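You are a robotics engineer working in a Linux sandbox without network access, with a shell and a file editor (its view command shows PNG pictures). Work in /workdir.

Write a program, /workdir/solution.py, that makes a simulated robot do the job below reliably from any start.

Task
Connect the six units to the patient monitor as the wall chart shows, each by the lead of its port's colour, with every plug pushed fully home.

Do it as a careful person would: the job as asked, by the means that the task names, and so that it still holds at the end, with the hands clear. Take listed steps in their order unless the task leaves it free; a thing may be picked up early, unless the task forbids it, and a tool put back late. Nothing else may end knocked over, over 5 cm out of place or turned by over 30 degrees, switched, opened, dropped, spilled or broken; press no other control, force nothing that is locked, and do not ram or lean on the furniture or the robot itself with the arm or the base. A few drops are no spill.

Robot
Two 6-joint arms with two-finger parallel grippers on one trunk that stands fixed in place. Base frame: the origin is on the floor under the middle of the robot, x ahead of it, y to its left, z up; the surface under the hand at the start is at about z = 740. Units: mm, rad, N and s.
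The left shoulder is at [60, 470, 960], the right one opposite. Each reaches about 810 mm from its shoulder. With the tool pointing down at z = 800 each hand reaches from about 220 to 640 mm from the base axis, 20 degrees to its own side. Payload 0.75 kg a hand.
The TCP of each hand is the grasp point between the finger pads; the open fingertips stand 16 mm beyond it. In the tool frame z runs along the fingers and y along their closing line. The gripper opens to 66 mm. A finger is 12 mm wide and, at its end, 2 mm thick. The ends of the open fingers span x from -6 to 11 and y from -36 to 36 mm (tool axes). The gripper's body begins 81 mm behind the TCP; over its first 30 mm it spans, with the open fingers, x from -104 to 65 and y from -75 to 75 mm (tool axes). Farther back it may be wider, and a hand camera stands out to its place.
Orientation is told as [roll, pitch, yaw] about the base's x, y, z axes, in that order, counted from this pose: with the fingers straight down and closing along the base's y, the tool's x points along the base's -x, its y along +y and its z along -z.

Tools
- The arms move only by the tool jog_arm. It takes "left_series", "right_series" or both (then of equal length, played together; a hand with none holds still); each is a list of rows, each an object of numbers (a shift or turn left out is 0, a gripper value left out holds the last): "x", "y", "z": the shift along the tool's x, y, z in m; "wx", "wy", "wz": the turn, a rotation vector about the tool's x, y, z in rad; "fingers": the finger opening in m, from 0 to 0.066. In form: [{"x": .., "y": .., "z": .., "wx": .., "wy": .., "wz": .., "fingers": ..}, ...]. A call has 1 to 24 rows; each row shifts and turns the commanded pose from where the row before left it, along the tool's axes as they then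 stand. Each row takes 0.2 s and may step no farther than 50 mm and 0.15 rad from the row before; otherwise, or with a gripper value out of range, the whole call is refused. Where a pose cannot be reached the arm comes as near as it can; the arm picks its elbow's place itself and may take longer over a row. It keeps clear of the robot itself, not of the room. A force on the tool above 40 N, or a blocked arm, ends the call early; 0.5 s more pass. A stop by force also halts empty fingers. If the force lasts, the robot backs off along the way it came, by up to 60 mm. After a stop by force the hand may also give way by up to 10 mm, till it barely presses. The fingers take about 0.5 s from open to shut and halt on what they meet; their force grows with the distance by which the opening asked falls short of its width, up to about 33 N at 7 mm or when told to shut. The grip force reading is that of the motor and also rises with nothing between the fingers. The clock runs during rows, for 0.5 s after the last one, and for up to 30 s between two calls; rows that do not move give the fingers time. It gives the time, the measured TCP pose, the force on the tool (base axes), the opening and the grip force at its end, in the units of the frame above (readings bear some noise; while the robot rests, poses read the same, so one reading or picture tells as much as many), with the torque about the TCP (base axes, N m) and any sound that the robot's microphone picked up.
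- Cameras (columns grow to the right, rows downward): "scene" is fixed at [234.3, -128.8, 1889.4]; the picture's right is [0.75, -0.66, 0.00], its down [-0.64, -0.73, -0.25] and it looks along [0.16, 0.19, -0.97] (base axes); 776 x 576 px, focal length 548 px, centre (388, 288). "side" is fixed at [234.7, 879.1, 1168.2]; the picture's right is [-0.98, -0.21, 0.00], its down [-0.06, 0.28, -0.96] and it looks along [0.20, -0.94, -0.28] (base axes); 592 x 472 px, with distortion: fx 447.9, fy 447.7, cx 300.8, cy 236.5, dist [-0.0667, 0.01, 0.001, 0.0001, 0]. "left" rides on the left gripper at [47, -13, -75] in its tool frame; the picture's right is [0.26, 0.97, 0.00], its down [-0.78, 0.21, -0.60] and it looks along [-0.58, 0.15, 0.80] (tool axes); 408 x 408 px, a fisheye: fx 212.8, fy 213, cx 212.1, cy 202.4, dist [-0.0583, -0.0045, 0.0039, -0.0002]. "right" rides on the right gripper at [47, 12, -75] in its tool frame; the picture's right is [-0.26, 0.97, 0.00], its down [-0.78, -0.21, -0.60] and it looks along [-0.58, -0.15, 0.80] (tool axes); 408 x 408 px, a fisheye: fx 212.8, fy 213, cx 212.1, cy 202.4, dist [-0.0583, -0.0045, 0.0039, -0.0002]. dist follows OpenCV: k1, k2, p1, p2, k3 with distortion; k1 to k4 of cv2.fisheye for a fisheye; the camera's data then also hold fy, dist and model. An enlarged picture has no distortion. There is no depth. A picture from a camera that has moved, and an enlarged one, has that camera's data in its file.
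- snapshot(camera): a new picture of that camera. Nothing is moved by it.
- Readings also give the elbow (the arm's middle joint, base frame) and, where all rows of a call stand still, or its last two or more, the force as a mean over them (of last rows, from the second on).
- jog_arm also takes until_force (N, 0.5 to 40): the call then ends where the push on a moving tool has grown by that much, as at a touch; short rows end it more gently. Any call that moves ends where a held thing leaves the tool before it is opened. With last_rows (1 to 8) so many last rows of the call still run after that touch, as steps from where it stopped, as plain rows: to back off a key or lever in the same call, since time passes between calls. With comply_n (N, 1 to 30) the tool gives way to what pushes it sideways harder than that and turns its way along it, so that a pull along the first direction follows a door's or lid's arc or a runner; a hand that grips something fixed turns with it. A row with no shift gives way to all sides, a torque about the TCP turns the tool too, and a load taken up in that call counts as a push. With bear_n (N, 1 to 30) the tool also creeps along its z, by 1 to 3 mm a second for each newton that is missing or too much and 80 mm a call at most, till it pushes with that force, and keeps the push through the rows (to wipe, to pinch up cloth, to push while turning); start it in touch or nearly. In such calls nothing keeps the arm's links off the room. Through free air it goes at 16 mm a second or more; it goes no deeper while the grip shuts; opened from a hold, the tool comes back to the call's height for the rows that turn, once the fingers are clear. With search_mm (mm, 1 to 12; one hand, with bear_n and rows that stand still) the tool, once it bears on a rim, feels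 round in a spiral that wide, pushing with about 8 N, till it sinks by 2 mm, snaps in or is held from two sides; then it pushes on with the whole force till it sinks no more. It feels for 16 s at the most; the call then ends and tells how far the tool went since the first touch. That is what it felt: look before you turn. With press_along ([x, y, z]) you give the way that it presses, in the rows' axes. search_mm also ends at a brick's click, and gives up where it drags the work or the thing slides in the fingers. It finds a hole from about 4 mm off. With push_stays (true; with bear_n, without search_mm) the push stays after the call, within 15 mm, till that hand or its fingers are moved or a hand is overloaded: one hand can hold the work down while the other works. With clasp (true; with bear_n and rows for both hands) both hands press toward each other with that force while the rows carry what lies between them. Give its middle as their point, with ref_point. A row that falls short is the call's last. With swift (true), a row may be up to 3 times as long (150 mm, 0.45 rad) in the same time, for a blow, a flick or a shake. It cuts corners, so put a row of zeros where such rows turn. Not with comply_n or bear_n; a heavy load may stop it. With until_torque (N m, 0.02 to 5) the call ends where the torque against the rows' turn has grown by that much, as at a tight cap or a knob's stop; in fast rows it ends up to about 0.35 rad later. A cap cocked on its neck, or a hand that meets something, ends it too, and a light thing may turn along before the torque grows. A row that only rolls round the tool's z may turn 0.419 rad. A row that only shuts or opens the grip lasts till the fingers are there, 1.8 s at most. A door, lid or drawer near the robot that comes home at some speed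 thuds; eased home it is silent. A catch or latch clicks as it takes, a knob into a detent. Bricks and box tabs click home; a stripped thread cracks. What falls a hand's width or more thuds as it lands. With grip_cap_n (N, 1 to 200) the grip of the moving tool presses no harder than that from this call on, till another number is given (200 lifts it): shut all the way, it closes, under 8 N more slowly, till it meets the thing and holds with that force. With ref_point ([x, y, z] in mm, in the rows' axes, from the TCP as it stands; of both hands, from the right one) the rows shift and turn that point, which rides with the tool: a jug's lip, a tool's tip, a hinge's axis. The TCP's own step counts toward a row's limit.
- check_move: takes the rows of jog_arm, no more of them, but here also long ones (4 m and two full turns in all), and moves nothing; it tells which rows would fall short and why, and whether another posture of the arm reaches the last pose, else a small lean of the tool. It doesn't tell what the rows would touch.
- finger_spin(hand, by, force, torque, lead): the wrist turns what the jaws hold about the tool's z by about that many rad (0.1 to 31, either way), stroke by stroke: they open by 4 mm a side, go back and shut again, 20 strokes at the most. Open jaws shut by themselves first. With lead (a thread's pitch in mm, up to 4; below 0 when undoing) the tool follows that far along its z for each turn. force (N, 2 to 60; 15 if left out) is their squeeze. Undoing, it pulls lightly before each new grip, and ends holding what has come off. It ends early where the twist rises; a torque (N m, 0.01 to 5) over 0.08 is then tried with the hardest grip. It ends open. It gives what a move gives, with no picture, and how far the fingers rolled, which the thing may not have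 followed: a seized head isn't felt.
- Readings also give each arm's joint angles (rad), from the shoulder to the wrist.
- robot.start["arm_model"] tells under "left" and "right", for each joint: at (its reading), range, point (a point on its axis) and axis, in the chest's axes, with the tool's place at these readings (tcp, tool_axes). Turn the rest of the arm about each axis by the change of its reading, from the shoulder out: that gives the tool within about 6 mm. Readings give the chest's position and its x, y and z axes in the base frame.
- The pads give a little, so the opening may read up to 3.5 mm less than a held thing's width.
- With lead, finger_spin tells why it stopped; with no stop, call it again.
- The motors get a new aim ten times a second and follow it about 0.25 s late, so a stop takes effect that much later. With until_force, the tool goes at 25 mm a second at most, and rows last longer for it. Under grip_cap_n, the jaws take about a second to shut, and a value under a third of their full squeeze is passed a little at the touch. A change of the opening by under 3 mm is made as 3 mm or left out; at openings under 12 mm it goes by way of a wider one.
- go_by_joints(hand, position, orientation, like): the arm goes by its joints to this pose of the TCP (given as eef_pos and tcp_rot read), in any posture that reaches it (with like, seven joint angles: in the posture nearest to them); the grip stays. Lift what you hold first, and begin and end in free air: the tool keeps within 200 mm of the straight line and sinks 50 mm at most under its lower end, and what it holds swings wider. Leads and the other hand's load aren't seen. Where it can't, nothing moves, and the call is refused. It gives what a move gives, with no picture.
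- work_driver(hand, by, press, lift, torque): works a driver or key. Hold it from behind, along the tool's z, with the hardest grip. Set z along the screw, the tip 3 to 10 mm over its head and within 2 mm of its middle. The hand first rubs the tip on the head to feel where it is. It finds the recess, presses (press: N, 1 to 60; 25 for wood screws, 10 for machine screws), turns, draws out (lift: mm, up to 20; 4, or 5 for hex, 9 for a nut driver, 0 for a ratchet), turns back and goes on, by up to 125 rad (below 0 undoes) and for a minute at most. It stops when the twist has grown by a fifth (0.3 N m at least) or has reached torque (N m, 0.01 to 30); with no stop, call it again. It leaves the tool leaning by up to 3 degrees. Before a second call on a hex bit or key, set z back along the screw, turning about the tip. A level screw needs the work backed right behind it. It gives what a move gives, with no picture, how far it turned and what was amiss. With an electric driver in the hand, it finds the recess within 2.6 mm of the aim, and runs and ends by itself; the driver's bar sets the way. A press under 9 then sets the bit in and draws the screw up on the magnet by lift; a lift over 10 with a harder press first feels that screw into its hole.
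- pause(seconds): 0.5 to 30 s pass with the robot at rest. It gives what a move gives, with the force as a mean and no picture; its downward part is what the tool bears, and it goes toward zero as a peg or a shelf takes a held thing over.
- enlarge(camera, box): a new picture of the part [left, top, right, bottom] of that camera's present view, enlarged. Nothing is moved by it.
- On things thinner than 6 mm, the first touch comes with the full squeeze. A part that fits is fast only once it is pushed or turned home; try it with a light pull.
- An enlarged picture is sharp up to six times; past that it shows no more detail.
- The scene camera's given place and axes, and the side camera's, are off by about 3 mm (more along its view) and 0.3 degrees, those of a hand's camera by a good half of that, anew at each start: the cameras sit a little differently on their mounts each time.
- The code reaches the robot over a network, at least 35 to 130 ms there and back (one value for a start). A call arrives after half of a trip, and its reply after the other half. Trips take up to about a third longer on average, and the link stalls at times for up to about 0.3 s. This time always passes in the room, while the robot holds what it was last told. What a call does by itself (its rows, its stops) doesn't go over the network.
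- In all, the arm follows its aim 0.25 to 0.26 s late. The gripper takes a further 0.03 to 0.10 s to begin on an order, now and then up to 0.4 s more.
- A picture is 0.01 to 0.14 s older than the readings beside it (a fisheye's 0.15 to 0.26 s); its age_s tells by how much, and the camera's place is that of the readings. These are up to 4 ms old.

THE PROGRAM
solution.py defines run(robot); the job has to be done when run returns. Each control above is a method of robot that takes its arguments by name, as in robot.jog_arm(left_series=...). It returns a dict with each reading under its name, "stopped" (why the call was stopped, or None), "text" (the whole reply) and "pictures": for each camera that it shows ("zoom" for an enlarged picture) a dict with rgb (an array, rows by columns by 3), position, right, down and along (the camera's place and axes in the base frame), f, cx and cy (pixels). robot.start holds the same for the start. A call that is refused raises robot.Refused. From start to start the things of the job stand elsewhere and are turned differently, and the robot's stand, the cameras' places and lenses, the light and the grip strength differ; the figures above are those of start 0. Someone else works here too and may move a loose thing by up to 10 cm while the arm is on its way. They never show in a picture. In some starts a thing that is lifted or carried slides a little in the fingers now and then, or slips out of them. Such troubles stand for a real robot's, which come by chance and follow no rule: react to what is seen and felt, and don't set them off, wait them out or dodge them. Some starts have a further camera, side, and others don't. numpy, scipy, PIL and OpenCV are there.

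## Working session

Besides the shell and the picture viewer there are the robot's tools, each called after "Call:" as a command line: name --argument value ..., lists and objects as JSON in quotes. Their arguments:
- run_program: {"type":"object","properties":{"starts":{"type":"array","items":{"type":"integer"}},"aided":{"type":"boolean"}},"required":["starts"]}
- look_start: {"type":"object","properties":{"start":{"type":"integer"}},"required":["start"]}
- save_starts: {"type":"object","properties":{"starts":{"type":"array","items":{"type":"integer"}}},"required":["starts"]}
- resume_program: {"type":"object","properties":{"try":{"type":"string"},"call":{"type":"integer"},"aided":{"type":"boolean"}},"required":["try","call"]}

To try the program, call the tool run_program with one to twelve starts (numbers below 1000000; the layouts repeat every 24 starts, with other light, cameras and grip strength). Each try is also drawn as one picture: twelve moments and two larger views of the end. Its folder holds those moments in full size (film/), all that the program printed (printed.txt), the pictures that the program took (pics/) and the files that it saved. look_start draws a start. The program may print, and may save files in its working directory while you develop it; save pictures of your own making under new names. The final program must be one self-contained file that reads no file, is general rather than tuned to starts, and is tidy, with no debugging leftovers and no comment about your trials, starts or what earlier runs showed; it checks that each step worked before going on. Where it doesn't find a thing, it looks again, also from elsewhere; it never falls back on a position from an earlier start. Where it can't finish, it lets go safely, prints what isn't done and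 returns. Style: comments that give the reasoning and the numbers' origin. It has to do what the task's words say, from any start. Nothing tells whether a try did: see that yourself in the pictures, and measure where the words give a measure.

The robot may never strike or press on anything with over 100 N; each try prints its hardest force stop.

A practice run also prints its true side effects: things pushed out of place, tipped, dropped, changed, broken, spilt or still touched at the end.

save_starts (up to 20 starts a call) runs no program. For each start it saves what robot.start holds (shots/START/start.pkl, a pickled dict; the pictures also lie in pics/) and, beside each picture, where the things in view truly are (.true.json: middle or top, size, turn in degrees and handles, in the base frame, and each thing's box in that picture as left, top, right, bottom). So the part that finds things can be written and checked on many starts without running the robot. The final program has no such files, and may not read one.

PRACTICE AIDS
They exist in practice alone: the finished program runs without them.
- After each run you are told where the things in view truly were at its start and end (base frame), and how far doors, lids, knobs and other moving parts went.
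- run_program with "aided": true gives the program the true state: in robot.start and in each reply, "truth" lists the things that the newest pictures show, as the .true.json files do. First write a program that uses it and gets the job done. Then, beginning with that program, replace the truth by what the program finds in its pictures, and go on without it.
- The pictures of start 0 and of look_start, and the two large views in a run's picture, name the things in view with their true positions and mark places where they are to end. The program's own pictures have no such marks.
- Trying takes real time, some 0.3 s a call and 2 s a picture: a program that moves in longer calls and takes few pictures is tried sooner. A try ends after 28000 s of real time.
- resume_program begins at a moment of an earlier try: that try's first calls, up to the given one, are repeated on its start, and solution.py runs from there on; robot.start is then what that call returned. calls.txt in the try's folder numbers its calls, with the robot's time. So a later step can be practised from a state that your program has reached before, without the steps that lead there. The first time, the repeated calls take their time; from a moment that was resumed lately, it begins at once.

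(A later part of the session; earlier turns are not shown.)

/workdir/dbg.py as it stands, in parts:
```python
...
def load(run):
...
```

```bash
cd /workdir && cat src/m3_arm.py
```

```text
from m2_vision import *

# ---------------------------------------------------------------- driving an arm
# The joints are springs with friction. Fitted to command minus reading over many postures: the sag for each
# N m of weight, and the play that friction adds either way (a fixed part, and one for each N m), all in rad.
SAG = np.array([0, 2.2, 2., 12, 5, 0]) / 1e3
PLAY = np.array([2., 3.5, 4.5, 3, 3.5, 3.7]) / 1e3
PLAY_PER_TORQUE = np.array([0, 1.25, 1.2, 0, 0, 0]) / 1e3


class Trouble(Exception):
    """A step did not work; the job goes on by another way."""


class Arm:
    """One arm. q and pose are true values: the readings plus the joints' zero errors (offsets)."""
    gains = np.ones(3)  # of its camera's red, green and blue
    snapped = False     # whether a plug was heard to snap in since the last push began

    def __init__(self, robot, hand):
        self.robot, self.hand, self.side = robot, hand, np.sign(SHOULDER[hand][1])
        self.offsets = np.zeros(6)
        self.read(robot.start)
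        self.given_mount = self.mount = inv(self.pose) @ camera_pose(robot.start['pictures'][hand])
        self.lens = robot.start['pictures'][hand]
        self.aim = self.readings.copy()  # the command, as joint readings
        self.slack = np.zeros(6)         # where each joint stands within its play
        self.held = None                 # the pose of a held plug in the tool frame

    @property
    def q(self):
        return self.readings + self.offsets

    @property
    def pose(self):
        return forward(self.hand, self.q)

    def read(self, reply):
        """The pose reading is finer than the joint readings, which only settle the wrist's posture."""
        h = self.hand
        pose = frame(Rotation.from_euler('xyz', reply[h + '_tcp_rot']).as_matrix() @ DOWN, reply[h + '_eef_pos'])
        q = np.array(reply[h + '_joint angles'])[[0, 1, 3, 4, 5, 6]] * SENSE[h]
        scale = np.array([1, 1, 1, 300, 300, 300])
        J = jacobian(h, q) * scale[:, None]
        self.readings = q + np.linalg.solve(J.T @ J + 900 * np.eye(6), J.T @ (scale * offset(forward(h, q), pose)))
        self.opening = reply[h + '_grip_width']
        self.force = np.array(reply.get(h + '_mean force', reply[h + '_ft_force']), float)
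        self.reply = reply

    def give(self, q):
        torque = weight_torque(self.hand, q)
        return -SAG * torque, .9 * (PLAY + PLAY_PER_TORQUE * np.abs(torque))

    def send(self, aims, rest=1, fingers=None, **options):
        """Runs through joint commands as rows, then rests. Fingers close on the way, but open only at its end."""
        aims = list(aims) + [aims[-1] if len(aims) else self.aim] * rest
        while aims:
            # A call that ends with a straight wrist lets its two roll joints wander, so none is cut there.
            count = len(aims) if len(aims) <= 24 else max(range(16, 25), key=lambda n: min(abs(aims[n - 1][4]), .3))
            rows = []
            for aim in aims[:count]:
                step = offset(forward(self.hand, self.aim), forward(self.hand, aim)) / [1e3, 1e3, 1e3, 1, 1, 1]
                rows.append(dict(zip(('x', 'y', 'z', 'wx', 'wy', 'wz'), step.round(7).tolist())))
                play = self.give(aim)[1]
                self.slack, self.aim = np.clip(self.slack + aim - self.aim, -play, play), aim
            if fingers is not None:
                for row in rows[0 if fingers < self.opening else max(0, len(aims) - rest):]:
                    row['fingers'] = fingers / 1e3
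            aims = aims[count:]
            self.move(self.robot.jog_arm, not aims, **{self.hand + '_series': rows}, **options)

    def steps(self, aims, stride):
        """The joint path through aims, cut into rows of at most stride mm and 0.13 rad."""
        path = [self.aim]
        for aim in aims:
            start = path[-1]
            for n in itertools.count(int(np.abs(aim - start).max() / .2) + 1):
                qs = np.linspace(start, aim, n + 1)
                R, tcp = links(self.hand, qs)[2:]
                if norm(np.diff(tcp, axis=0)).max() < stride and norm(np.diff(R, axis=0)).max() < .1:
                    break
            path += list(qs[1:])
        return path[1:]

    def swing(self, route, stride=44, **options):
        """Goes through free air by straight stretches in joint space."""
        aims, last = [], self.q
        for q in route:
            sag, play = self.give(q)
            aims.append(q - self.offsets + sag + play * np.clip((q - last) / .02, -1, 1))
            last = q
        self.send(self.steps(aims, stride), **options)

    def follow(self, q, poses):
        """Postures along straight lines from the posture q through the poses; None where the arm cannot follow."""
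        path = [q]
        for T in poses:
            start = forward(self.hand, path[-1])
            d = offset(start, T)
            n = int(max(norm(d[:3]) / 15, norm(d[3:]) / .08)) + 1
            for i in range(n):
                path.append(nearest(self.hand, nudge(start, d * (i + 1) / n), path[-1]))
                if path[-1] is None or not self.within(path[-1], .03):
                    return None
        return path[1:]

    def aims_to(self, T):
        """Commands that go straight to T. They keep the present lead over the arm, and take up the play of each
        joint that has to turn back, so that the tool does not drift sideways while that joint sticks."""
        aims, last, slack, path = [], self.q, self.slack, self.follow(self.q, [T])
        if path is None:
            raise Trouble(f'the {self.hand} arm cannot follow a line')
        lead = self.aim - self.q - self.give(self.q)[0] - slack
        for q in path:
            sag, play = self.give(q)
            slack = slack + (play * np.sign(q - last) - slack) * ramp(np.abs(q - last), .0008, .002)
            aims.append(q + lead + sag + slack)
            last = q
        return aims

    def glide(self, T, stride=16, **options):
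        self.send(self.steps(self.aims_to(T), stride), **options)

    def creep(self, T):
        """A short move to T. Rows scatter by a millimetre or two; an absolute command hardly does."""
        self.command(self.aims_to(T)[-1])

    def grip(self, opening, force=200):
        self.send([], rest=4, fingers=opening, grip_cap_n=force)

    def command(self, aim):
        """Sets the joints' command outright, after which it is known exactly."""
        T, play = forward(self.hand, aim), self.give(aim)[1]
        angles = Rotation.from_matrix(T[:3, :3] @ DOWN).as_euler('xyz')
        self.slack, self.aim = np.clip(self.slack + aim - self.aim, -play, play), aim
        self.move(self.robot.go_by_joints, hand=self.hand, position=T[:3, 3].tolist(), orientation=angles.tolist(),
                  like=np.insert(aim * SENSE[self.hand], 2, 0).tolist())

    def relax(self):
        """Takes the command back to where the arm is, so that it stops pushing and will not spring forward."""
        self.command(self.readings + self.give(self.q)[0])
        self.slack = np.zeros(6)

    def move(self, control, last=True, **arguments):
        """Where the wrist passes straight, the robot may turn its two roll joints otherwise than planned. That does no
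        harm so long as their command is known again at the end of the last call."""
        try:
            self.read(control(**arguments))
        except self.robot.Refused as refusal:
            raise Trouble(f'a move of the {self.hand} arm was refused: {refusal}') from None
        self.snapped |= 'heard: snap' in self.reply['text']
        short = any('out of reach' in key for key in self.reply)
        options = [self.readings + wrap(q - self.readings) for q in postures(self.hand, forward(self.hand, self.aim))]
        self.aim = min([self.aim] + options, key=lambda q: norm(q - self.readings))
        if self.reply['stopped'] or short or last and np.abs(self.aim - self.readings).max() > .6:
            self.aim = self.readings.copy()
            raise Trouble(f'the {self.hand} arm was stopped: {self.reply["stopped"] or "out of reach"}')

    def within(self, q, margin=.1):
        """The shoulder's range limits the reach at table height, so it is used almost to its end."""
        readings, margins = q - self.offsets, margin * np.array([1, .4, 1, 1, 1, 1])
        return ((readings > LOW + margins) & (readings < HIGH - margins)).all(-1)

    def postures(self, T):
        options = (wrap(q - self.offsets) + self.offsets for q in postures(self.hand, T))
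        return [q for q in options if self.within(q)]

    def view(self, point=None, radius=40):
        """The whole fisheye picture, or an enlarged one of radius mm round a point."""
        if point is None:
            return View(self.robot.snapshot(camera=self.hand)['pictures'][self.hand], self)
        # The enlargement is a flat picture that takes in all of the box, so the box is found from its corners.
        lens = View(self.lens, self)
        middle = apply(inv(lens.pose), point)
        reach = radius * norm(middle) / middle[2]
        corners = middle + reach * np.array([[-1, -1, 0], [-1, 1, 0], [1, -1, 0], [1, 1, 0]])
        corners = lens.project(apply(lens.pose, corners))
        width = int(lens.size.min())
        half = int(np.clip(np.abs(corners - corners.mean(0)).mean(), width / 12, width / 4))
        u, v = np.clip(corners.mean(0), half + width / 9, width * 8 / 9 - half).astype(int).tolist()
        reply = self.robot.enlarge(camera=self.hand, box=[u - half, v - half, u + half, v + half])
        return View(reply['pictures']['zoom'], self)


class Push:
    """A straight push: takes a frame of the tool (its nose) along the x axis of the frame line."""
    SOFTNESS = np.array([14., 3, 4, 14, 6, 14]) / 1e3  # rad that each joint gives to a N m
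    WAIST_LEAD = .095                                  # at 0.12 rad the robot takes the arm for blocked

    def __init__(self, arm, nose, line):
        self.arm, self.nose, self.line = arm, nose, line
        self.lead, arm.snapped = arm.aim - arm.q, False

    @property
    def point(self):
        return (self.arm.pose @ self.nose)[:3, 3]

    @property
    def tip(self):
        return apply(inv(self.line), self.point)

    def pose(self, depth):
        return along(self.line, depth) @ inv(self.nose)

    def posture(self, depth):
        q = nearest(self.arm.hand, self.pose(depth), self.arm.q)
        if q is None:
            raise Trouble(f'the {self.arm.hand} arm cannot reach so far')
        return q

    def line_up(self, gaps):
        """In even steps forward the joints' friction stays the same, and the lead that it takes can be learnt. A nose
        that falls farther behind than friction can explain has met something."""
        self.arm.glide(self.pose(-gaps[0]))
        self.arm.creep(self.pose(-gaps[1]))
        self.lead = self.arm.aim - self.arm.q
        for gap in gaps[2:]:
            self.arm.command(self.posture(-gap) + self.lead)
            self.lead += .5 * (self.arm.aim - self.arm.q - self.lead)
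            note('   gap', gap, self.tip.round(1))  # DEV
            if self.tip[0] < -gap - 6.5:
                return

    def step(self, length, force, slant=0., down=0.):
        """Goes on by length, pressing with force, slant times as much to the left and down N; gives the way made.

        The waist is twenty times softer than the arm is along its reach, so a command straight ahead would press
        away from the shoulder. Each joint is therefore led by what it gives under the force. What the waist may
        not take of it is made up along the reach.
        """
        depth, point = self.tip[0], self.point
        points, axes, _, _ = links(self.arm.hand, self.arm.q)
        give = self.SOFTNESS[:, None] * np.cross(axes, point - points) * force / 1e3
        outward = (point - points[0]) * [1, 1, 0]
        straight = give @ level(self.line)[:3, :3] @ [1, slant, 0]
        reaching = give @ outward / (outward @ self.line[:3, 0])
        share = self.WAIST_LEAD / max(abs(straight[0]), self.WAIST_LEAD)
        lead = self.lead + share * straight + (1 - share) * reaching - give[:, 2] * down / force
        self.arm.command(self.posture(depth + length) + lead)
        note('   push', length, force, eul(inv(self.line) @ self.arm.pose @ self.nose).round(1), (self.arm.force @ self.line[:3, :3]).round(), '%.2f' % share, self.arm.opening, *extra(self.arm.reply))  # DEV
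        return self.tip[0] - depth

    def strongest(self, slant):
        """The most force that the waist can take if the push may slant by so much."""
        ahead, aside, _ = np.abs((self.point - SHOULDER[self.arm.hand]) @ level(self.line)[:3, :3])
        return 1e3 * self.WAIST_LEAD / self.SOFTNESS[0] / max(1, aside - slant * ahead)

    def withdraw(self, length):
        self.arm.relax()
        self.arm.glide(self.pose(self.tip[0] - length))
```

```bash
cd /workdir && cat > z1.py <<'E'
import json,glob,sys,cv2,numpy as np
run=sys.argv[1]
fs=sorted(glob.glob(f'runs/{run}/pics/*.json'),key=lambda f:int(f.split('/')[-1].split('_')[0]))
for f in fs[int(sys.argv[2]):int(sys.argv[3])]:
    j=json.load(open(f));im=cv2.imread(f[:-4]+'png')
    print(f.split('/')[-1],j['position'],j['along'],j['f'],j['cx'],j['cy'],im.shape[:2])
E
python3 z1.py 057_start325 0 150; cat runs/057_start325/pics/000_left.json runs/057_start325/pics/000_right.json; cat mont.py
```

```text
000_left.json [219.0, 98.8, 1177.8] [0.5697, 0.1618, -0.8058] 212.8 212.1 202.4 (408, 408)
000_scene.json [-712.0, 901.4, 1873.3] [0.6365, -0.5493, -0.5414] 791.3 388.0 288.0 (576, 776)
000_side.json [-81.9, -1196.0, 1488.4] [0.3374, 0.843, -0.419] 598.8 300.8 236.5 (472, 592)
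000_right.json [260.6, -161.0, 1179.8] [0.5704, -0.1609, -0.8054] 212.8 212.1 202.4 (408, 408)
005_zoom.json [209.1, 89.9, 1021.1] [0.8896, -0.3205, -0.3253] 411.6 169.9 301.8 (408, 408)
007_zoom.json [265.0, 76.4, 1023.3] [0.9198, -0.2086, -0.3323] 421.1 195.3 330.4 (408, 408)
011_zoom.json [231.2, -125.7, 903.0] [0.7575, 0.6528, 0.0016] 388.1 195.4 345.9 (408, 408)
015_zoom.json [213.0, 194.4, 917.0] [0.6455, -0.7637, 0.0125] 452.2 185.5 368.2 (408, 408)
018_zoom.json [306.4, 235.6, 975.0] [0.6598, -0.7062, -0.257] 445.8 148.1 304.5 (408, 408)
025_zoom.json [187.6, 156.7, 904.8] [0.9741, -0.2028, -0.0995] 462.2 262.5 341.8 (408, 408)
032_zoom.json [186.8, -57.9, 1016.8] [0.9579, 0.2515, -0.1384] 494.5 242.6 360.8 (408, 408)
036_zoom.json [194.8, -78.1, 1023.6] [0.8885, 0.352, -0.2946] 394.2 265.3 296.6 (408, 408)
039_zoom.json [195.6, -88.5, 1056.3] [0.9032, 0.2984, -0.3086] 550.8 210.8 337.2 (408, 408)
043_zoom.json [179.4, 150.1, 1042.7] [0.7321, -0.6285, -0.2628] 491.8 236.9 396.6 (408, 408)
047_zoom.json [274.4, -182.4, 878.9] [0.7325, 0.6636, 0.1524] 375.7 267.1 355.3 (408, 408)
051_zoom.json [259.9, -94.7, 892.2] [0.6574, 0.7453, 0.1112] 338.4 226.4 343.9 (408, 408)
055_zoom.json [308.6, -116.1, 1050.2] [0.5541, 0.6744, -0.4881] 443.2 239.8 316.8 (408, 408)
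059_zoom.json [281.2, -189.9, 956.5] [0.7723, 0.6116, -0.1716] 424.2 275.0 339.6 (408, 408)
062_zoom.json [257.1, -268.9, 954.6] [0.9534, 0.1255, -0.2741] 445.1 195.1 348.6 (408, 408)
064_zoom.json [270.2, -327.7, 949.8] [0.9802, 0.0624, -0.1877] 416.8 251.9 361.4 (408, 408)
066_zoom.json [355.5, -310.4, 919.7] [0.9625, -0.1788, -0.2039] 586.5 182.4 436.5 (408, 408)
070_zoom.json [225.0, 282.9, 979.4] [0.8921, -0.1187, -0.4359] 483.4 167.3 304.9 (408, 408)
072_zoom.json [237.5, 347.0, 951.1] [0.9133, 0.0916, -0.3968] 420.3 172.7 300.0 (408, 408)
075_left.json [243.4, 439.1, 1071.2] [0.6012, 0.3613, -0.7127] 212.8 212.1 202.4 (408, 408)
076_zoom.json [243.4, 439.1, 1071.2] [0.6013, 0.3613, -0.7127] 357.8 440.2 478.7 (408, 408)
077_zoom.json [243.4, 439.1, 1071.2] [0.6013, 0.3613, -0.7127] 451.2 408.9 528.5 (408, 408)
080_left.json [260.4, 289.6, 1064.0] [0.699, -0.0024, -0.7151] 212.8 212.1 202.4 (408, 408)
081_zoom.json [260.4, 289.6, 1064.0] [0.699, -0.0024, -0.7151] 505.3 183.0 512.5 (408, 408)
083_left.json [303.2, 48.6, 1071.5] [0.6835, -0.0391, -0.7288] 212.8 212.1 202.4 (408, 408)
084_zoom.json [303.2, 48.6, 1071.5] [0.6835, -0.0391, -0.7289] 887.6 321.6 497.7 (408, 408)
089_right.json [334.7, -253.7, 1095.6] [0.6417, 0.1743, -0.7469] 212.8 212.1 202.4 (408, 408)
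090_zoom.json [334.7, -253.7, 1095.6] [0.6417, 0.1743, -0.7469] 413.8 -71.3 537.4 (408, 408)
091_zoom.json [334.7, -253.7, 1095.6] [0.6417, 0.1743, -0.7469] 524.4 638.2 396.7 (408, 408)
093_zoom.json [334.7, -253.7, 1095.6] [0.6417, 0.1743, -0.7469] 690.3 546.8 463.5 (408, 408)
095_right.json [353.3, -412.6, 1098.4] [0.6545, -0.1779, -0.7347] 212.8 212.1 202.4 (408, 408)
098_right.json [370.2, -416.5, 1056.5] [0.5973, -0.2144, -0.7729] 212.8 212.1 202.4 (408, 408)
099_zoom.json [370.2, -416.5, 1056.5] [0.5973, -0.2144, -0.7729] 804.2 195.4 447.2 (408, 408)
101_zoom.json [530.0, -382.6, 873.1] [-0.4701, -0.7139, -0.519] 514.9 228.8 486.9 (408, 408)
104_zoom.json [525.6, -379.1, 832.7] [-0.4321, -0.7273, -0.5332] 780.1 239.3 442.5 (408, 408)
115_right.json [341.2, -388.5, 1085.8] [0.6587, -0.3411, -0.6707] 212.8 212.1 202.4 (408, 408)
116_zoom.json [341.2, -388.5, 1085.8] [0.6587, -0.3411, -0.6706] 460.2 426.5 528.8 (408, 408)
117_zoom.json [341.2, -388.5, 1085.8] [0.6587, -0.3411, -0.6706] 979.6 172.8 493.0 (408, 408)
120_right.json [270.7, -65.5, 1047.9] [0.7229, 0.1504, -0.6743] 212.8 212.1 202.4 (408, 408)
121_zoom.json [270.7, -65.5, 1047.9] [0.7229, 0.1504, -0.6743] 500.0 298.3 527.2 (408, 408)
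123_zoom.json [239.3, -116.8, 989.8] [0.7475, 0.077, -0.6598] 368.6 233.8 399.2 (408, 408)
125_right.json [278.3, -81.1, 1052.0] [0.7231, 0.022, -0.6904] 212.8 212.1 202.4 (408, 408)
126_zoom.json [278.3, -81.1, 1052.0] [0.7231, 0.022, -0.6904] 924.5 189.6 409.6 (408, 408)
129_right.json [330.8, -50.8, 1076.7] [0.5207, -0.1171, -0.8457] 212.8 212.1 202.4 (408, 408)
130_zoom.json [330.8, -50.8, 1076.7] [0.5207, -0.1171, -0.8457] 948.4 184.6 340.5 (408, 408)
132_zoom.json [354.6, 11.9, 991.1] [0.8103, 0.0392, -0.5846] 348.6 301.0 406.7 (408, 408)
146_zoom.json [310.4, 44.5, 931.9] [0.9552, -0.0175, -0.2955] 661.1 223.7 427.7 (408, 408)
164_zoom.json [352.8, -3.7, 934.4] [0.8841, 0.3229, -0.3377] 608.8 208.0 434.9 (408, 408)
227_right.json [357.4, -455.1, 1058.4] [0.7019, 0.261, -0.6628] 212.8 212.1 202.4 (408, 408)
228_zoom.json [357.4, -455.1, 1058.4] [0.702, 0.261, -0.6628] 423.4 320.1 471.2 (408, 408)
229_zoom.json [357.4, -455.1, 1058.4] [0.702, 0.261, -0.6628] 798.0 393.8 469.4 (408, 408)
230_zoom.json [357.4, -455.1, 1058.4] [0.702, 0.261, -0.6628] 752.7 177.5 537.7 (408, 408)
233_right.json [372.5, -251.9, 1085.8] [0.6423, 0.1934, -0.7416] 212.8 212.1 202.4 (408, 408)
234_zoom.json [372.5, -251.9, 1085.8] [0.6423, 0.1934, -0.7416] 363.5 -82.0 510.9 (408, 408)
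235_zoom.json [372.5, -251.9, 1085.8] [0.6424, 0.1934, -0.7416] 668.8 -118.9 528.1 (408, 408)
237_right.json [301.2, -12.3, 1052.8] [0.6685, 0.1397, -0.7305] 212.8 212.1 202.4 (408, 408)
238_zoom.json [301.2, -12.3, 1052.8] [0.6685, 0.1397, -0.7304] 364.1 -88.9 515.2 (408, 408)
239_zoom.json [301.2, -12.3, 1052.8] [0.6685, 0.1397, -0.7304] 800.0 438.2 397.9 (408, 408)
243_left.json [301.6, 286.2, 1094.0] [0.5837, -0.0613, -0.8096] 212.8 212.1 202.4 (408, 408)
244_zoom.json [301.6, 286.2, 1094.0] [0.5837, -0.0613, -0.8096] 610.6 86.4 559.1 (408, 408)
246_left.json [282.5, 422.3, 1079.9] [0.5591, 0.2216, -0.7989] 212.8 212.1 202.4 (408, 408)
248_zoom.json [363.0, 172.1, 956.7] [0.7089, -0.1867, -0.6801] 303.8 195.8 345.1 (408, 408)
250_zoom.json [236.6, 151.9, 997.0] [0.9091, 0.0101, -0.4163] 432.1 216.9 447.4 (408, 408)
254_zoom.json [421.4, -149.5, 996.0] [0.6352, 0.2177, -0.741] 363.0 225.0 391.9 (408, 408)
256_zoom.json [273.8, -121.6, 994.7] [0.88, 0.1075, -0.4627] 452.5 236.3 430.0 (408, 408)
258_zoom.json [359.6, -138.3, 975.1] [0.9005, 0.014, -0.4345] 730.7 271.2 440.3 (408, 408)
260_right.json [316.6, -42.1, 1042.4] [0.7621, 0.0787, -0.6426] 212.8 212.1 202.4 (408, 408)
261_zoom.json [316.6, -42.1, 1042.4] [0.7621, 0.0787, -0.6426] 562.7 357.6 502.3 (408, 408)
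263_zoom.json [450.0, 0.5, 892.5] [0.1018, -0.5988, -0.7945] 646.6 292.2 421.4 (408, 408)
266_zoom.json [438.4, 0.4, 850.5] [0.1436, -0.5891, -0.7951] 823.3 222.4 417.0 (408, 408)
278_zoom.json [400.8, -6.7, 779.9] [0.7417, -0.6643, -0.0934] 665.3 223.0 335.4 (408, 408)
282_zoom.json [368.5, -64.1, 879.5] [0.9889, 0.044, -0.142] 687.3 219.5 315.9 (408, 408)
283_zoom.json [368.5, -64.1, 879.5] [0.9889, 0.044, -0.142] 522.6 187.1 418.8 (408, 408)
307_zoom.json [362.9, -130.1, 932.9] [0.9242, -0.0981, -0.3692] 688.7 149.3 379.0 (408, 408)
309_right.json [291.0, -58.2, 1050.2] [0.7323, -0.0646, -0.6779] 212.8 212.1 202.4 (408, 408)
310_zoom.json [291.0, -58.2, 1050.2] [0.7323, -0.0646, -0.6779] 841.0 467.8 359.4 (408, 408)
312_zoom.json [409.3, -96.8, 843.2] [0.7114, -0.6782, -0.1841] 427.2 261.0 455.0 (408, 408)
314_zoom.json [402.6, -90.2, 794.4] [0.723, -0.6845, -0.0933] 691.0 252.8 444.9 (408, 408)
320_zoom.json [384.3, -153.0, 879.0] [0.991, 0.0597, -0.1196] 666.7 223.0 332.0 (408, 408)
321_zoom.json [384.3, -153.0, 879.0] [0.991, 0.0597, -0.1196] 758.2 182.0 535.2 (408, 408)
345_zoom.json [329.6, 228.5, 975.3] [0.8194, -0.0555, -0.5705] 723.1 138.8 402.2 (408, 408)
348_left.json [287.6, -1.8, 1046.1] [0.7731, -0.0724, -0.6302] 212.8 212.1 202.4 (408, 408)
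349_zoom.json [287.6, -1.8, 1046.1] [0.7731, -0.0724, -0.6302] 496.4 249.4 510.7 (408, 408)
350_zoom.json [287.6, -1.8, 1046.1] [0.7731, -0.0724, -0.6302] 449.3 233.6 466.0 (408, 408)
353_right.json [327.4, -47.2, 1075.9] [0.5325, 0.1843, -0.8262] 212.8 212.1 202.4 (408, 408)
354_zoom.json [327.4, -47.2, 1075.9] [0.5325, 0.1843, -0.8262] 518.7 293.5 541.8 (408, 408)
357_zoom.json [293.7, -95.9, 888.8] [-0.0415, 0.6498, -0.7589] 663.2 231.8 459.0 (408, 408)
359_zoom.json [292.8, -94.2, 841.3] [-0.0498, 0.6417, -0.7653] 785.0 221.8 413.0 (408, 408)
370_zoom.json [320.0, -26.1, 805.8] [0.0209, 0.8942, -0.4473] 650.7 226.6 337.0 (408, 408)
380_zoom.json [279.7, 11.2, 969.4] [0.8606, 0.3233, -0.3936] 389.5 274.1 315.6 (408, 408)
383_zoom.json [390.9, -165.7, 970.7] [0.8143, 0.1313, -0.5654] 718.1 272.8 377.3 (408, 408)
386_zoom.json [350.0, 137.9, 964.0] [0.8194, -0.0411, -0.5717] 724.8 228.7 384.4 (408, 408)
388_zoom.json [338.3, 213.1, 960.2] [0.8109, 0.0917, -0.5779] 700.4 215.9 363.7 (408, 408)
390_left.json [298.7, 31.6, 1042.9] [0.7087, -0.0434, -0.7043] 212.8 212.1 202.4 (408, 408)
391_zoom.json [298.7, 31.6, 1042.9] [0.7087, -0.0434, -0.7043] 420.8 41.2 486.8 (408, 408)
394_zoom.json [303.4, -33.5, 846.9] [0.1926, 0.9503, -0.2447] 439.2 162.3 460.6 (408, 408)
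396_zoom.json [300.4, -32.9, 801.5] [0.1835, 0.9503, -0.2516] 700.4 212.3 425.7 (408, 408)
401_zoom.json [348.7, 192.4, 916.4] [0.9159, 0.2862, -0.2817] 650.7 226.6 337.0 (408, 408)
410_left.json [287.5, 42.7, 1048.0] [0.7806, 0.1336, -0.6106] 212.8 212.1 202.4 (408, 408)
411_zoom.json [287.5, 42.7, 1048.0] [0.7806, 0.1336, -0.6106] 568.3 95.8 465.4 (408, 408)
412_zoom.json [287.5, 42.7, 1048.0] [0.7806, 0.1336, -0.6106] 302.8 62.1 393.1 (408, 408)
416_right.json [320.8, -118.0, 1057.7] [0.7089, 0.2241, -0.6687] 212.8 212.1 202.4 (408, 408)
417_zoom.json [320.8, -118.0, 1057.7] [0.7089, 0.2241, -0.6687] 592.6 318.7 459.4 (408, 408)
418_zoom.json [320.8, -118.0, 1057.7] [0.7089, 0.2241, -0.6687] 366.9 283.1 413.8 (408, 408)
421_left.json [286.7, 263.6, 1082.1] [0.6594, 0.005, -0.7518] 212.8 212.1 202.4 (408, 408)
422_zoom.json [286.7, 263.6, 1082.1] [0.6594, 0.005, -0.7518] 661.8 140.6 468.4 (408, 408)
423_zoom.json [286.7, 263.6, 1082.1] [0.6594, 0.005, -0.7518] 414.3 117.4 453.9 (408, 408)
425_left.json [317.3, 94.2, 1056.0] [0.6946, -0.0534, -0.7175] 212.8 212.1 202.4 (408, 408)
427_zoom.json [305.8, 149.5, 867.0] [0.7203, -0.4129, -0.5574] 598.3 196.6 525.9 (408, 408)
429_zoom.json [306.6, 147.6, 829.4] [0.7168, -0.4169, -0.5589] 551.7 207.6 406.4 (408, 408)
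441_zoom.json [255.8, 68.7, 960.6] [0.9296, -0.1055, -0.3531] 440.4 198.2 292.2 (408, 408)
444_zoom.json [392.1, -180.1, 971.0] [0.8456, 0.1706, -0.5058] 685.0 216.1 422.1 (408, 408)
447_zoom.json [359.3, 102.5, 970.1] [0.8152, -0.0054, -0.5791] 704.3 172.3 388.5 (408, 408)
449_zoom.json [339.0, 195.3, 974.3] [0.7936, 0.1647, -0.5857] 744.7 212.6 379.3 (408, 408)
451_left.json [275.2, 146.1, 1046.4] [0.7663, -0.0769, -0.6379] 212.8 212.1 202.4 (408, 408)
452_zoom.json [275.2, 146.1, 1046.4] [0.7663, -0.0769, -0.6379] 692.6 -49.8 478.0 (408, 408)
454_left.json [310.2, 136.9, 1063.4] [0.5536, -0.065, -0.8303] 212.8 212.1 202.4 (408, 408)
456_left.json [321.8, 114.2, 1080.3] [0.6108, -0.0723, -0.7884] 212.8 212.1 202.4 (408, 408)
458_zoom.json [372.5, 168.0, 837.0] [0.8224, 0.5522, -0.1371] 417.1 163.4 441.9 (408, 408)
461_zoom.json [366.3, 170.4, 789.5] [0.8343, 0.5428, -0.0966] 678.3 220.2 428.2 (408, 408)
467_zoom.json [339.6, 188.0, 876.0] [0.9558, 0.2729, -0.1099] 654.8 230.1 326.9 (408, 408)
476_left.json [274.8, 182.5, 1054.0] [0.7252, 0.2833, -0.6275] 212.8 212.1 202.4 (408, 408)
477_zoom.json [274.8, 182.5, 1054.0] [0.7252, 0.2833, -0.6275] 585.9 104.8 470.3 (408, 408)
478_zoom.json [274.8, 182.5, 1054.0] [0.7252, 0.2833, -0.6275] 287.6 16.9 406.9 (408, 408)
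480_left.json [295.4, 72.0, 1065.9] [0.7517, -0.0157, -0.6594] 212.8 212.1 202.4 (408, 408)
481_zoom.json [295.4, 72.0, 1065.9] [0.7517, -0.0157, -0.6594] 598.9 121.8 479.8 (408, 408)
482_zoom.json [295.4, 72.0, 1065.9] [0.7517, -0.0157, -0.6594] 373.4 118.7 421.0 (408, 408)
484_left.json [266.2, 354.8, 1098.5] [0.5018, 0.3591, -0.7869] 212.8 212.1 202.4 (408, 408)
485_zoom.json [266.2, 354.8, 1098.5] [0.5018, 0.3591, -0.7869] 742.9 276.5 447.6 (408, 408)
486_zoom.json [266.2, 354.8, 1098.5] [0.5018, 0.3591, -0.7869] 468.5 140.7 491.5 (408, 408)
488_left.json [259.2, 237.5, 1099.3] [0.6288, 0.092, -0.7721] 212.8 212.1 202.4 (408, 408)
491_zoom.json [318.0, 195.9, 865.1] [0.7454, 0.4133, -0.5232] 587.6 192.9 518.1 (408, 408)
493_zoom.json [315.6, 196.5, 831.3] [0.7459, 0.4136, -0.5221] 574.1 214.9 408.9 (408, 408)
505_zoom.json [278.5, 46.5, 941.8] [0.9425, 0.1178, -0.313] 371.2 231.9 312.0 (408, 408)
508_zoom.json [384.2, -164.9, 976.1] [0.8284, 0.138, -0.5429] 735.9 233.2 394.8 (408, 408)
511_zoom.json [345.3, 139.5, 976.6] [0.8, -0.1916, -0.5686] 743.8 129.4 394.7 (408, 408)
514_zoom.json [341.1, 233.7, 977.8] [0.8095, 0.0475, -0.5852] 705.9 280.4 395.4 (408, 408)
516_left.json [296.8, 230.8, 1061.3] [0.6919, 0.0984, -0.7153] 212.8 212.1 202.4 (408, 408)
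517_zoom.json [296.8, 230.8, 1061.3] [0.6919, 0.0984, -0.7153] 551.2 204.2 549.4 (408, 408)
519_zoom.json [294.6, 149.3, 835.6] [0.8269, 0.5465, -0.133] 413.3 166.8 437.8 (408, 408)
521_zoom.json [294.0, 150.4, 799.0] [0.8309, 0.5419, -0.1261] 678.3 200.3 450.4 (408, 408)
526_zoom.json [341.7, 188.5, 879.6] [0.9575, 0.2687, -0.1047] 650.7 226.6 337.0 (408, 408)
535_left.json [302.5, 189.3, 1084.5] [0.6225, 0.3506, -0.6997] 212.8 212.1 202.4 (408, 408)
536_zoom.json [302.5, 189.3, 1084.5] [0.6225, 0.3506, -0.6997] 600.6 246.2 502.8 (408, 408)
537_zoom.json [302.5, 189.3, 1084.5] [0.6225, 0.3506, -0.6997] 404.1 130.6 441.1 (408, 408)
539_left.json [281.9, 74.6, 1044.0] [0.7377, 0.0181, -0.6749] 212.8 212.1 202.4 (408, 408)
{"position": [219.0, 98.8, 1177.8], "right": [-0.2534, 0.9672, 0.0151], "down": [0.7818, 0.1956, 0.592], "along": [0.5697, 0.1618, -0.8058], "f": 212.8, "cx": 212.1, "cy": 202.4, "fy": 213.0, "dist": [-0.0583, -0.0045, 0.0039, -0.0002], "model": "fisheye", "age_s": 0.23}{"position": [260.6, -161.0, 1179.8], "right": [0.2529, 0.9674, -0.0143], "down": [0.7815, -0.1955, 0.5926], "along": [0.5704, -0.1609, -0.8054], "f": 212.8, "cx": 212.1, "cy": 202.4, "fy": 213.0, "dist": [-0.0583, -0.0045, 0.0039, -0.0002], "model": "fisheye", "age_s": 0.251}import sys, numpy as np, cv2
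def mont(ims, cols, out, w=None):
    if w: ims=[cv2.resize(i,(w,int(i.shape[0]*w/i.shape[1])),interpolation=cv2.INTER_AREA if w<i.shape[1] else cv2.INTER_CUBIC) for i in ims]
    H=max(i.shape[0] for i in ims); W=max(i.shape[1] for i in ims)
    rows=(len(ims)+cols-1)//cols
    M=np.zeros((rows*H,cols*W,3),np.uint8)
    for k,i in enumerate(ims):
        M[k//cols*H:k//cols*H+i.shape[0],k%cols*W:k%cols*W+i.shape[1]]=i
    cv2.imwrite(out,M)
if __name__=='__main__':
    out,cols,w=sys.argv[1],int(sys.argv[2]),int(sys.argv[3])
    mont([cv2.imread(f) for f in sys.argv[4:]],cols,out,w or None)
```

```bash
cd /workdir && cat src/m5_scene.py; grep -n "class Calib" -A70 src/m2_vision.py
```

```text
from m4_room import *

# ---------------------------------------------------------------- the bench
STAND = box(np.eye(4), [-400, -610, 0], [182, 610, 834], 8)  # the slab that carries the arms
OPEN = 66.
UNIT_PLACES = np.r_[-130:140:3.], np.r_[-620:-140:3., 140:620:3.]  # where units are looked for, beside the monitor
MONITOR = [0, -121, -40], [112, 121, 172]  # its corners, from the middle of its ports
DEPTH, HALF_WIDTH = 110., 34.  # of a unit
# How high each unit stands over its port, with its cuff, probe or button.
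TOP = {'red': 116, 'blue': 92, 'yellow': 116, 'orange': 88, 'green': 66, 'black': 66}
PARK = np.array([0., -.45, 1.75, 0., 1.5, 0.])  # drawn back, clear of the bench and of the other arm


def label(name):
    return name if name == 'monitor' else name + ' unit'


def sight_pose(arm, eye, target, towards, roll):
    """The tool pose that puts the camera at eye and the target in the direction towards (tool axes)."""
    line = unit(target - eye)
    level = unit(np.cross([0, 0, 1], line))
    R = turn(roll * line) @ Rotation.align_vectors([line, level], [unit(towards), [0, 1, 0]], [1e4, 1])[0].as_matrix()
    return frame(R, eye - R @ arm.mount[:3, 3])


def cables_before(view, device):
    """The colours that cross the upper part of a unit's face. Black cannot be told from its lettering."""
    P = apply(device, lattice([0], np.r_[-40:41], np.r_[18:61]).reshape(81, -1, 3))
    return {colour for colour in HUE if view.area(P, colour) > 15}


def is_port(view, colour, plate):
    """The side of a plug can pass for a plate; a true one has a plug before it, or shows all its edges and its hole."""
    if view.cover(apply(plate, lattice((-24, -19, -14), (-5, 0, 5), [0])), colour, .75).mean() > .4:
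        return True
    filled = view.cover(apply(plate, lattice([0], (-1, 0, 1), (-1, 0, 1))), colour).mean() > .7 and colour != 'black'
    return not filled and Fit(view, plate, spread(1, 1, .5, .003, .003, .02), device_model(colour)).share > .85


class Bench:
    """What is known of the monitor and the units, and moves that keep clear of them."""

    def __init__(self, robot):
        self.arms = [Arm(robot, hand) for hand in SHOULDER]
        self.calibration = Calibration(self.arms)
        self.devices = self.calibration.devices
        self.rng = np.random.default_rng(1)
        self.colours = []    # of the units, once they have been looked for
        self.busy = None     # the arm that is out over the bench
        self.home = set()    # (colour, device) of the plugs that are in
        self.draped = set()  # the leads that are seen to hang before a unit's face
        self.backed = None   # the monitor's pose once it stands against the rail

    @property
    def table(self):
        return self.calibration.table

    @property
    def bench(self):
        """The frame along which rail and wall run."""
        return self.devices['monitor'] if self.backed is None else self.backed

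    def port(self, colour, name):
        return along(self.devices[name], 0, ROW[colour] if name == 'monitor' else 0)

    def seats(self, colour=None):
        """Poses of the plugs that are in."""
        return [along(self.port(*key), -BODY[0]) for key in sorted(self.home) if colour in (None, key[0])]

    def obstacles(self, margin):
        boxes = [STAND, box(np.eye(4), [-100, -900, 0], [1200, 900, self.table - 4], margin)]
        if 'monitor' not in self.devices:
            return boxes + [box(np.eye(4), [440, -900, 0], [1200, 900, 960], margin)]
        boxes += [box(self.devices['monitor'], *MONITOR, margin), box(self.bench, [130, -900, -40], [400, 900, 900], 0)]
        boxes += [box(T, *corners, min(margin, 12)) for T in self.seats()
                  for corners in ((-BODY, BODY), ([-BODY[0] - RELIEF, -4, -4], [0, 4, 4]))]
        if self.colours:
            return boxes + [box(self.devices[c], [0, -35, -40], [112, 35, TOP[c]], margin) for c in self.colours]
        return boxes + [box(self.bench, [-50, -700, -40], [200, 700, 112], margin)]

    def hidden(self, view, P):
        """Whether a device stands between the camera and the points."""
        covered = np.zeros(P.shape[:-1], bool)
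        for name, T in self.devices.items():
            centre, half = ([57, 0, 65], [55, 120, 105]) if name == 'monitor' else ([57, 0, 10], [55, 34, 50])
            covered |= crosses_box(apply(inv(T), view.eye), apply(inv(T), P), centre, half) < 1
        return covered

    def behind_seats(self, view, P):
        covered = np.zeros(P.shape[:-1], bool)
        for T in self.seats():
            covered |= crosses_box(apply(inv(T), view.eye), apply(inv(T), P), [0, 0, 0], BODY + 2) < 1
        return covered

    def free(self, arm, margin, ends=(), opening=None, held=None, leeway=0.):
        """A test of postures. The margin shrinks towards the ends of a move, which may lie close to things; a move
        that begins in touch with something may go no deeper."""
        boxes, opening, tcps = self.obstacles(margin), opening or arm.opening, [links(arm.hand, q)[3] for q in ends]
        if ends:
            leeway = max(leeway, 1 - clearance(arm, ends[0], boxes, opening, held, 0)[0])

        def test(qs):
            share = np.min([np.ones(len(qs))] + [norm(links(arm.hand, qs)[3] - tcp) / 150 for tcp in tcps], 0)
            return arm.within(qs, .03) & (clearance(arm, qs, boxes, opening, held, share) > -leeway)
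        return test

    def travel(self, arm, q, margin=25, opening=None):
        self.use(arm)
        for margin in (margin, margin / 3):
            route = plan(arm.q, q, self.free(arm, margin, [arm.q, q], min(arm.opening, opening or OPEN)), self.rng)
            if route:
                return arm.swing(route, rest=3, fingers=opening)
        raise Trouble(f'no free way for the {arm.hand} arm')

    def use(self, arm):
        """One arm at a time is out over the bench."""
        if self.busy not in (None, arm):
            self.travel(self.busy, PARK)
        self.busy = arm

    def arms_for(self, point):
        """The arm on the point's side first; near the middle, the one that is out already."""
        return sorted(self.arms, key=lambda arm: -arm.side * point[1] - 200 * (arm is self.busy))

    def viewpoints(self, arm, target, low, high, count, margin, roll=.3):
        """Postures from which the camera, somewhere in the box low to high, sees the target past the fingers."""
        options = []
        for _ in range(count):
            towards = np.array([5, 0, 16]) - arm.mount[:3, 3] + self.rng.uniform([0, -12, 0], [18, 12, 0])
            T = sight_pose(arm, self.rng.uniform(low, high), target, towards, self.rng.uniform(-roll, roll))
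            options += [q for q in arm.postures(T) if abs(q[4]) > .25]
        options = np.reshape(options, (-1, 6))
        return options[self.free(arm, margin, opening=OPEN)(options)] if len(options) else options

    def calibrate(self, arm, wanted=7):
        """Sights the monitor from the postures that tell most about the arm's errors."""
        count = 0
        for aside in np.resize([0, 110, -110, 200, -200], 2 * wanted):
            if count < 2:
                target = apply(self.devices['monitor'], [0, 0, 50]) if self.devices else np.array([520., aside, 820])
                options = self.viewpoints(arm, target, [170, -120, 960], [260, 120, 1060], 20, 70)
                q = min(options, key=lambda q: norm(q - arm.q) - 3 * np.sign(q[4]))
            else:
                monitor = self.devices['monitor']
                target = apply(monitor, [0, 0, 55])
                options = self.viewpoints(arm, target, target + [-330, -230, 30], target + [-170, 230, 220], 80, 50, 1.)
                precision = np.linalg.inv(spread(.7, .7, .7, .003, .003, .003))
                q = max(options, key=lambda q: np.linalg.slogdet(
                    np.eye(6) + precision @ self.calibration.doubt('monitor', arm, q))[1] - .1 * norm(q - arm.q))
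            self.travel(arm, q, 45)
            view = arm.view(target, 170 if count == 0 else 135)
            guess = find_row(view, self.table + PORT_HEIGHT)
            if guess is None:
                note('no row')  # DEV
                continue
            view.balance(apply(guess, lattice([0], np.r_[-100:101:4], np.r_[18:42:4])), 1 / (count + 1))
            fit = Fit(view, guess, spread(8, 4, 4, .07, .07, .07), device_model('monitor'))
            note(arm.hand, q, fit.hits, '%.2f' % fit.share, eul(fit.pose))  # DEV
            if fit.share > .7 and fit.hits > 200:
                self.calibration.add('monitor', fit)
                note('     ', np.degrees(arm.offsets), eul(self.devices['monitor']), self.table)  # DEV
                count += 1
                if count == wanted:
                    return
        if count < 4:
            raise Trouble('the monitor was not found')

    def face(self, target, low, high):
        """Turns a camera on a target, by the nearest free posture that has it in a box relative to the target. What
        lies close before a shoulder can only be seen more steeply."""
        for nearer, count, arm in itertools.product((1, .7, .4), (30, 200), self.arms_for(target)):
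            options = self.viewpoints(arm, target, *target + np.multiply([low, high], [nearer, 1, 1]), count, 30)
            if len(options):
                self.travel(arm, min(options, key=lambda q: norm(q - arm.q) - 3 * np.sign(q[4])), opening=OPEN)
                return arm
        raise Trouble('the cameras find no place to look from')

    def find_units(self, side):
        """Looks along one side of the monitor, further views following only while a unit is missing. A shadow can pass
        for the black plate, so that has to show in a second, nearer view too."""
        def fit_plate(view, colour, guess):
            fit = Fit(view, guess, spread(3, 3, 1, .004, .004, .2), device_model(colour))
            note(colour, fit.hits, '%.2f' % fit.share, eul(inv(monitor) @ fit.pose))  # DEV
            return fit if fit.share > .7 and fit.hits > 55 else None

        monitor = self.devices['monitor']
        for y, x in ((240, -250), (370, -250), (170, -170), (300, -170), (450, -220), (540, -250), (280, -300)):
            if sum((T[1, 3] - monitor[1, 3]) * side > 100 for T in self.devices.values()) == 3:
                return
            target = apply(monitor, [-15, side * y, 0])
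            view = self.face(target, [x - 30, -60, 150], [x + 30, 60, 200]).view(target, 125)
            for colour in sorted(set(COLOURS) - set(self.devices), reverse=True):
                guess = find_plate(view, monitor, colour, *UNIT_PLACES, self.port(colour, 'monitor'))
                if guess is None or any(abs((T - guess)[:3, 3] @ monitor[:3, 1]) < 50 for T in self.devices.values()):
                    continue
                fit = fit_plate(view, colour, guess)
                if fit and colour == 'black':
                    target = apply(monitor, np.minimum(apply(inv(monitor), guess[:3, 3]), [0, np.inf, 0]))
                    arm = self.face(target, [-200, -40, 110], [-150, 40, 200])
                    fit = fit_plate(arm.view(guess[:3, 3], 70), colour, fit.pose)
                if fit:
                    self.calibration.add(colour, fit)
                    self.draped |= cables_before(view, fit.pose)

    def guesses(self, view, colour, name, reach):
        """Rough poses of a device within reach of where it was. A lead can swing a unit round, and its plug then shows
        best which way it faces."""
        def near_other(view, P):
            return norm((P - other[:3, 3])[..., :2]) < 40

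        port, guesses, places = self.port(colour, name), [], (np.r_[-reach:reach:3.], np.r_[-reach:reach:1.5])
        other = self.devices.get(colour, np.eye(4)) if name == 'monitor' else self.port(colour, 'monitor')
        for yaw in (0, .6, -.6, 1.1, -1.1) if reach > 60 and name != 'monitor' else [0]:
            found = find_plate(view, port @ upright([0, 0, 0], yaw), colour, *places, other)
            guesses += [] if found is None else [found @ inv(port) @ self.devices[name]]
        if name == 'monitor':
            row = find_row(view, self.table + PORT_HEIGHT)
            turned = [nudge(T, np.r_[yaw * ROW[colour], 0, 0, 0, 0, yaw])
                      for T in guesses for yaw in (.2, -.2, .4, -.4)]
            return [self.devices[name]] + guesses + [row] * (row is not None) + turned * (reach > 60)
        if (colour, name) in self.home:
            for hint in find_shapes(view, PLUG_SHAPE, colour, port[:3, 3], reach + 40, near_other)[:2]:
                plug = fit_loose(view, colour, hint, near_other).pose
                if abs((plug - port)[2, 3]) < 10:
                    middle = view.on_level(view.project(plug[:3, 3]), port[2, 3])
                    guesses.append(along(upright(middle, yaw_of(plug)), BODY[0]))
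        return guesses

    def sight(self, view, colour, name, reach, hidden):
        """Whether the view shows a device within reach of where it was; if so, the device is placed anew."""
        before, yaws = self.devices[name], (.01, .06, .2) if name == 'monitor' else (.08, .3)
        for guess, yaw in itertools.product(self.guesses(view, colour, name, reach), yaws):
            self.devices[name] = guess  # with the plugs that hide part of it
            fit = Fit(view, guess, spread(4, 2.5, 1, .003, .003, yaw), device_model(name), hidden)
            note('port', name, fit.hits, '%.2f' % fit.share, eul(inv(before) @ fit.pose))  # DEV
            if fit.hits > 40 and fit.share > .62 and ((name, name) not in self.home or is_port(view, colour, fit.pose)):
                self.devices[name] = level(fit.pose)
                return True
        self.devices[name] = before
        return False

    def find_device(self, colour, name, aside=0, wary=False):
        """Looks for a device where it was, then more widely and from elsewhere. One that may have come forward is
        looked for from afar at once, lest the hand meet it."""
        target = self.port(colour, name)[:3, 3]
        for reach, back, side in ((45, 150, aside), (120, 230, 0), (150, 220, 120), (150, 220, -120))[wary:]:
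            view = self.face(target, [-back - 40, side - 35, 150], [-back, side + 35, 200]).view(target, reach + 20)
            if self.sight(view, colour, name, reach, self.behind_seats):
                return view
        raise Trouble(f'the {colour} port of the {label(name)} was not found')

    def skew(self, name):
        return wrap(yaw_of(self.devices[name]) - yaw_of(self.bench))

    def slack(self, name):
        """How far a device stands before the rail; all are equally deep. A unit may bear on it by one corner."""
        corners = lattice([DEPTH], np.array([-1, 1]) * (MONITOR[1][1] if name == 'monitor' else HALF_WIDTH), [0])
        gaps = DEPTH - apply(inv(self.bench) @ self.devices[name], corners)[:, 0]
        return gaps.max() if name == 'monitor' else gaps.min()

    def fingertips_before(self, line, opening):
        """Brings a hand's fingertips before a device's face, ready to push along a line."""
        options = []
        for (rank, arm), tilt in itertools.product(enumerate(self.arms_for(line[:3, 3])), np.radians([45, 55, 35])):
            nose = frame((turn([0, -tilt, 0]) @ DOWN).T, [0, 0, 15.5])  # between the fingertips' front corners
            for q in arm.postures(along(line, -30) @ inv(nose)):
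                path = arm.follow(q, [along(line, -8) @ inv(nose)])
                if path and self.free(arm, 3, opening=opening)(np.array(path)).all():
                    cost = norm(q - arm.q) + 25 * max(0, .4 - abs(q[4])) + 8 * abs(tilt - np.pi / 4) + 4 * rank
                    options.append((cost + 20 * (not arm.follow(q, [along(line, 45) @ inv(nose)])), arm, nose, q))
        if not options:
            raise Trouble('a device that stands off the rail cannot be reached')
        _, arm, nose, q = min(options, key=lambda option: option[0])
        self.travel(arm, q, opening=opening)
        push = Push(arm, nose, line)
        push.line_up((16, 9, 2))
        return push

    def back_up_monitor(self):
        """Slides the monitor against the rail: pushed at an outer port it turns away at 14 N, and a plug takes up to
        25. Its ends are pushed by turns; each push brings the other end forward by a third as much."""
        ahead = np.median([yaw_of(T) for T in self.devices.values()])
        side = 1 if yaw_of(self.devices['monitor']) > ahead else -1
        for count in range(7):
            line = along(self.devices['monitor'], 0, 72 * side, 20)  # above the plugs
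            push, force = self.fingertips_before(line, 18), 11
            while force < 21 and norm(push.arm.force) < 30 and push.tip[0] < 35:
                made = push.step(2, force)
                force += 3 if made < 1.5 else -1.5 * (made > 5)  # at speed it would strike the rail
            made = max(0, push.tip[0])
            note('backed monitor', push.tip.round(1))  # DEV
            push.withdraw(40)
            if made > 2:  # it turns about a point some 135 mm from the push
                self.devices['monitor'] = along(line @ upright([made, 0, 0], -side * made / 135), 0, -72 * side, -20)
                self.find_device('blue', 'monitor')
            if count and made < 6:
                return
            side = -side

    def back_up(self, colour):
        """Slides a unit straight back until the rail holds it: it gives way to 2 N."""
        height = 13 * ((colour, colour) in self.home)  # just above its plug
        push = self.fingertips_before(raised(self.devices[colour], height), 30)
        while push.tip[0] < 130 and (push.step(8, 3) > 3 or push.step(2.5, 7) > 1.2):
            pass
        self.devices[colour] = along(push.line, max(0, push.tip[0] - 1), 0, -height)
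        note('backed', colour, push.tip, 'slack %.0f' % self.slack(colour))  # DEV
        push.withdraw(40)

    def settle(self, colour, name):
        """Finds a device anew, and backs it up if a lead has drawn it off the rail."""
        self.find_device(colour, name)
        if name == 'monitor' and self.slack(name) > 15:
            self.back_up_monitor()
        elif name != 'monitor' and self.slack(name) > (25 if (colour, name) in self.home else 8):
            self.back_up(name)
```

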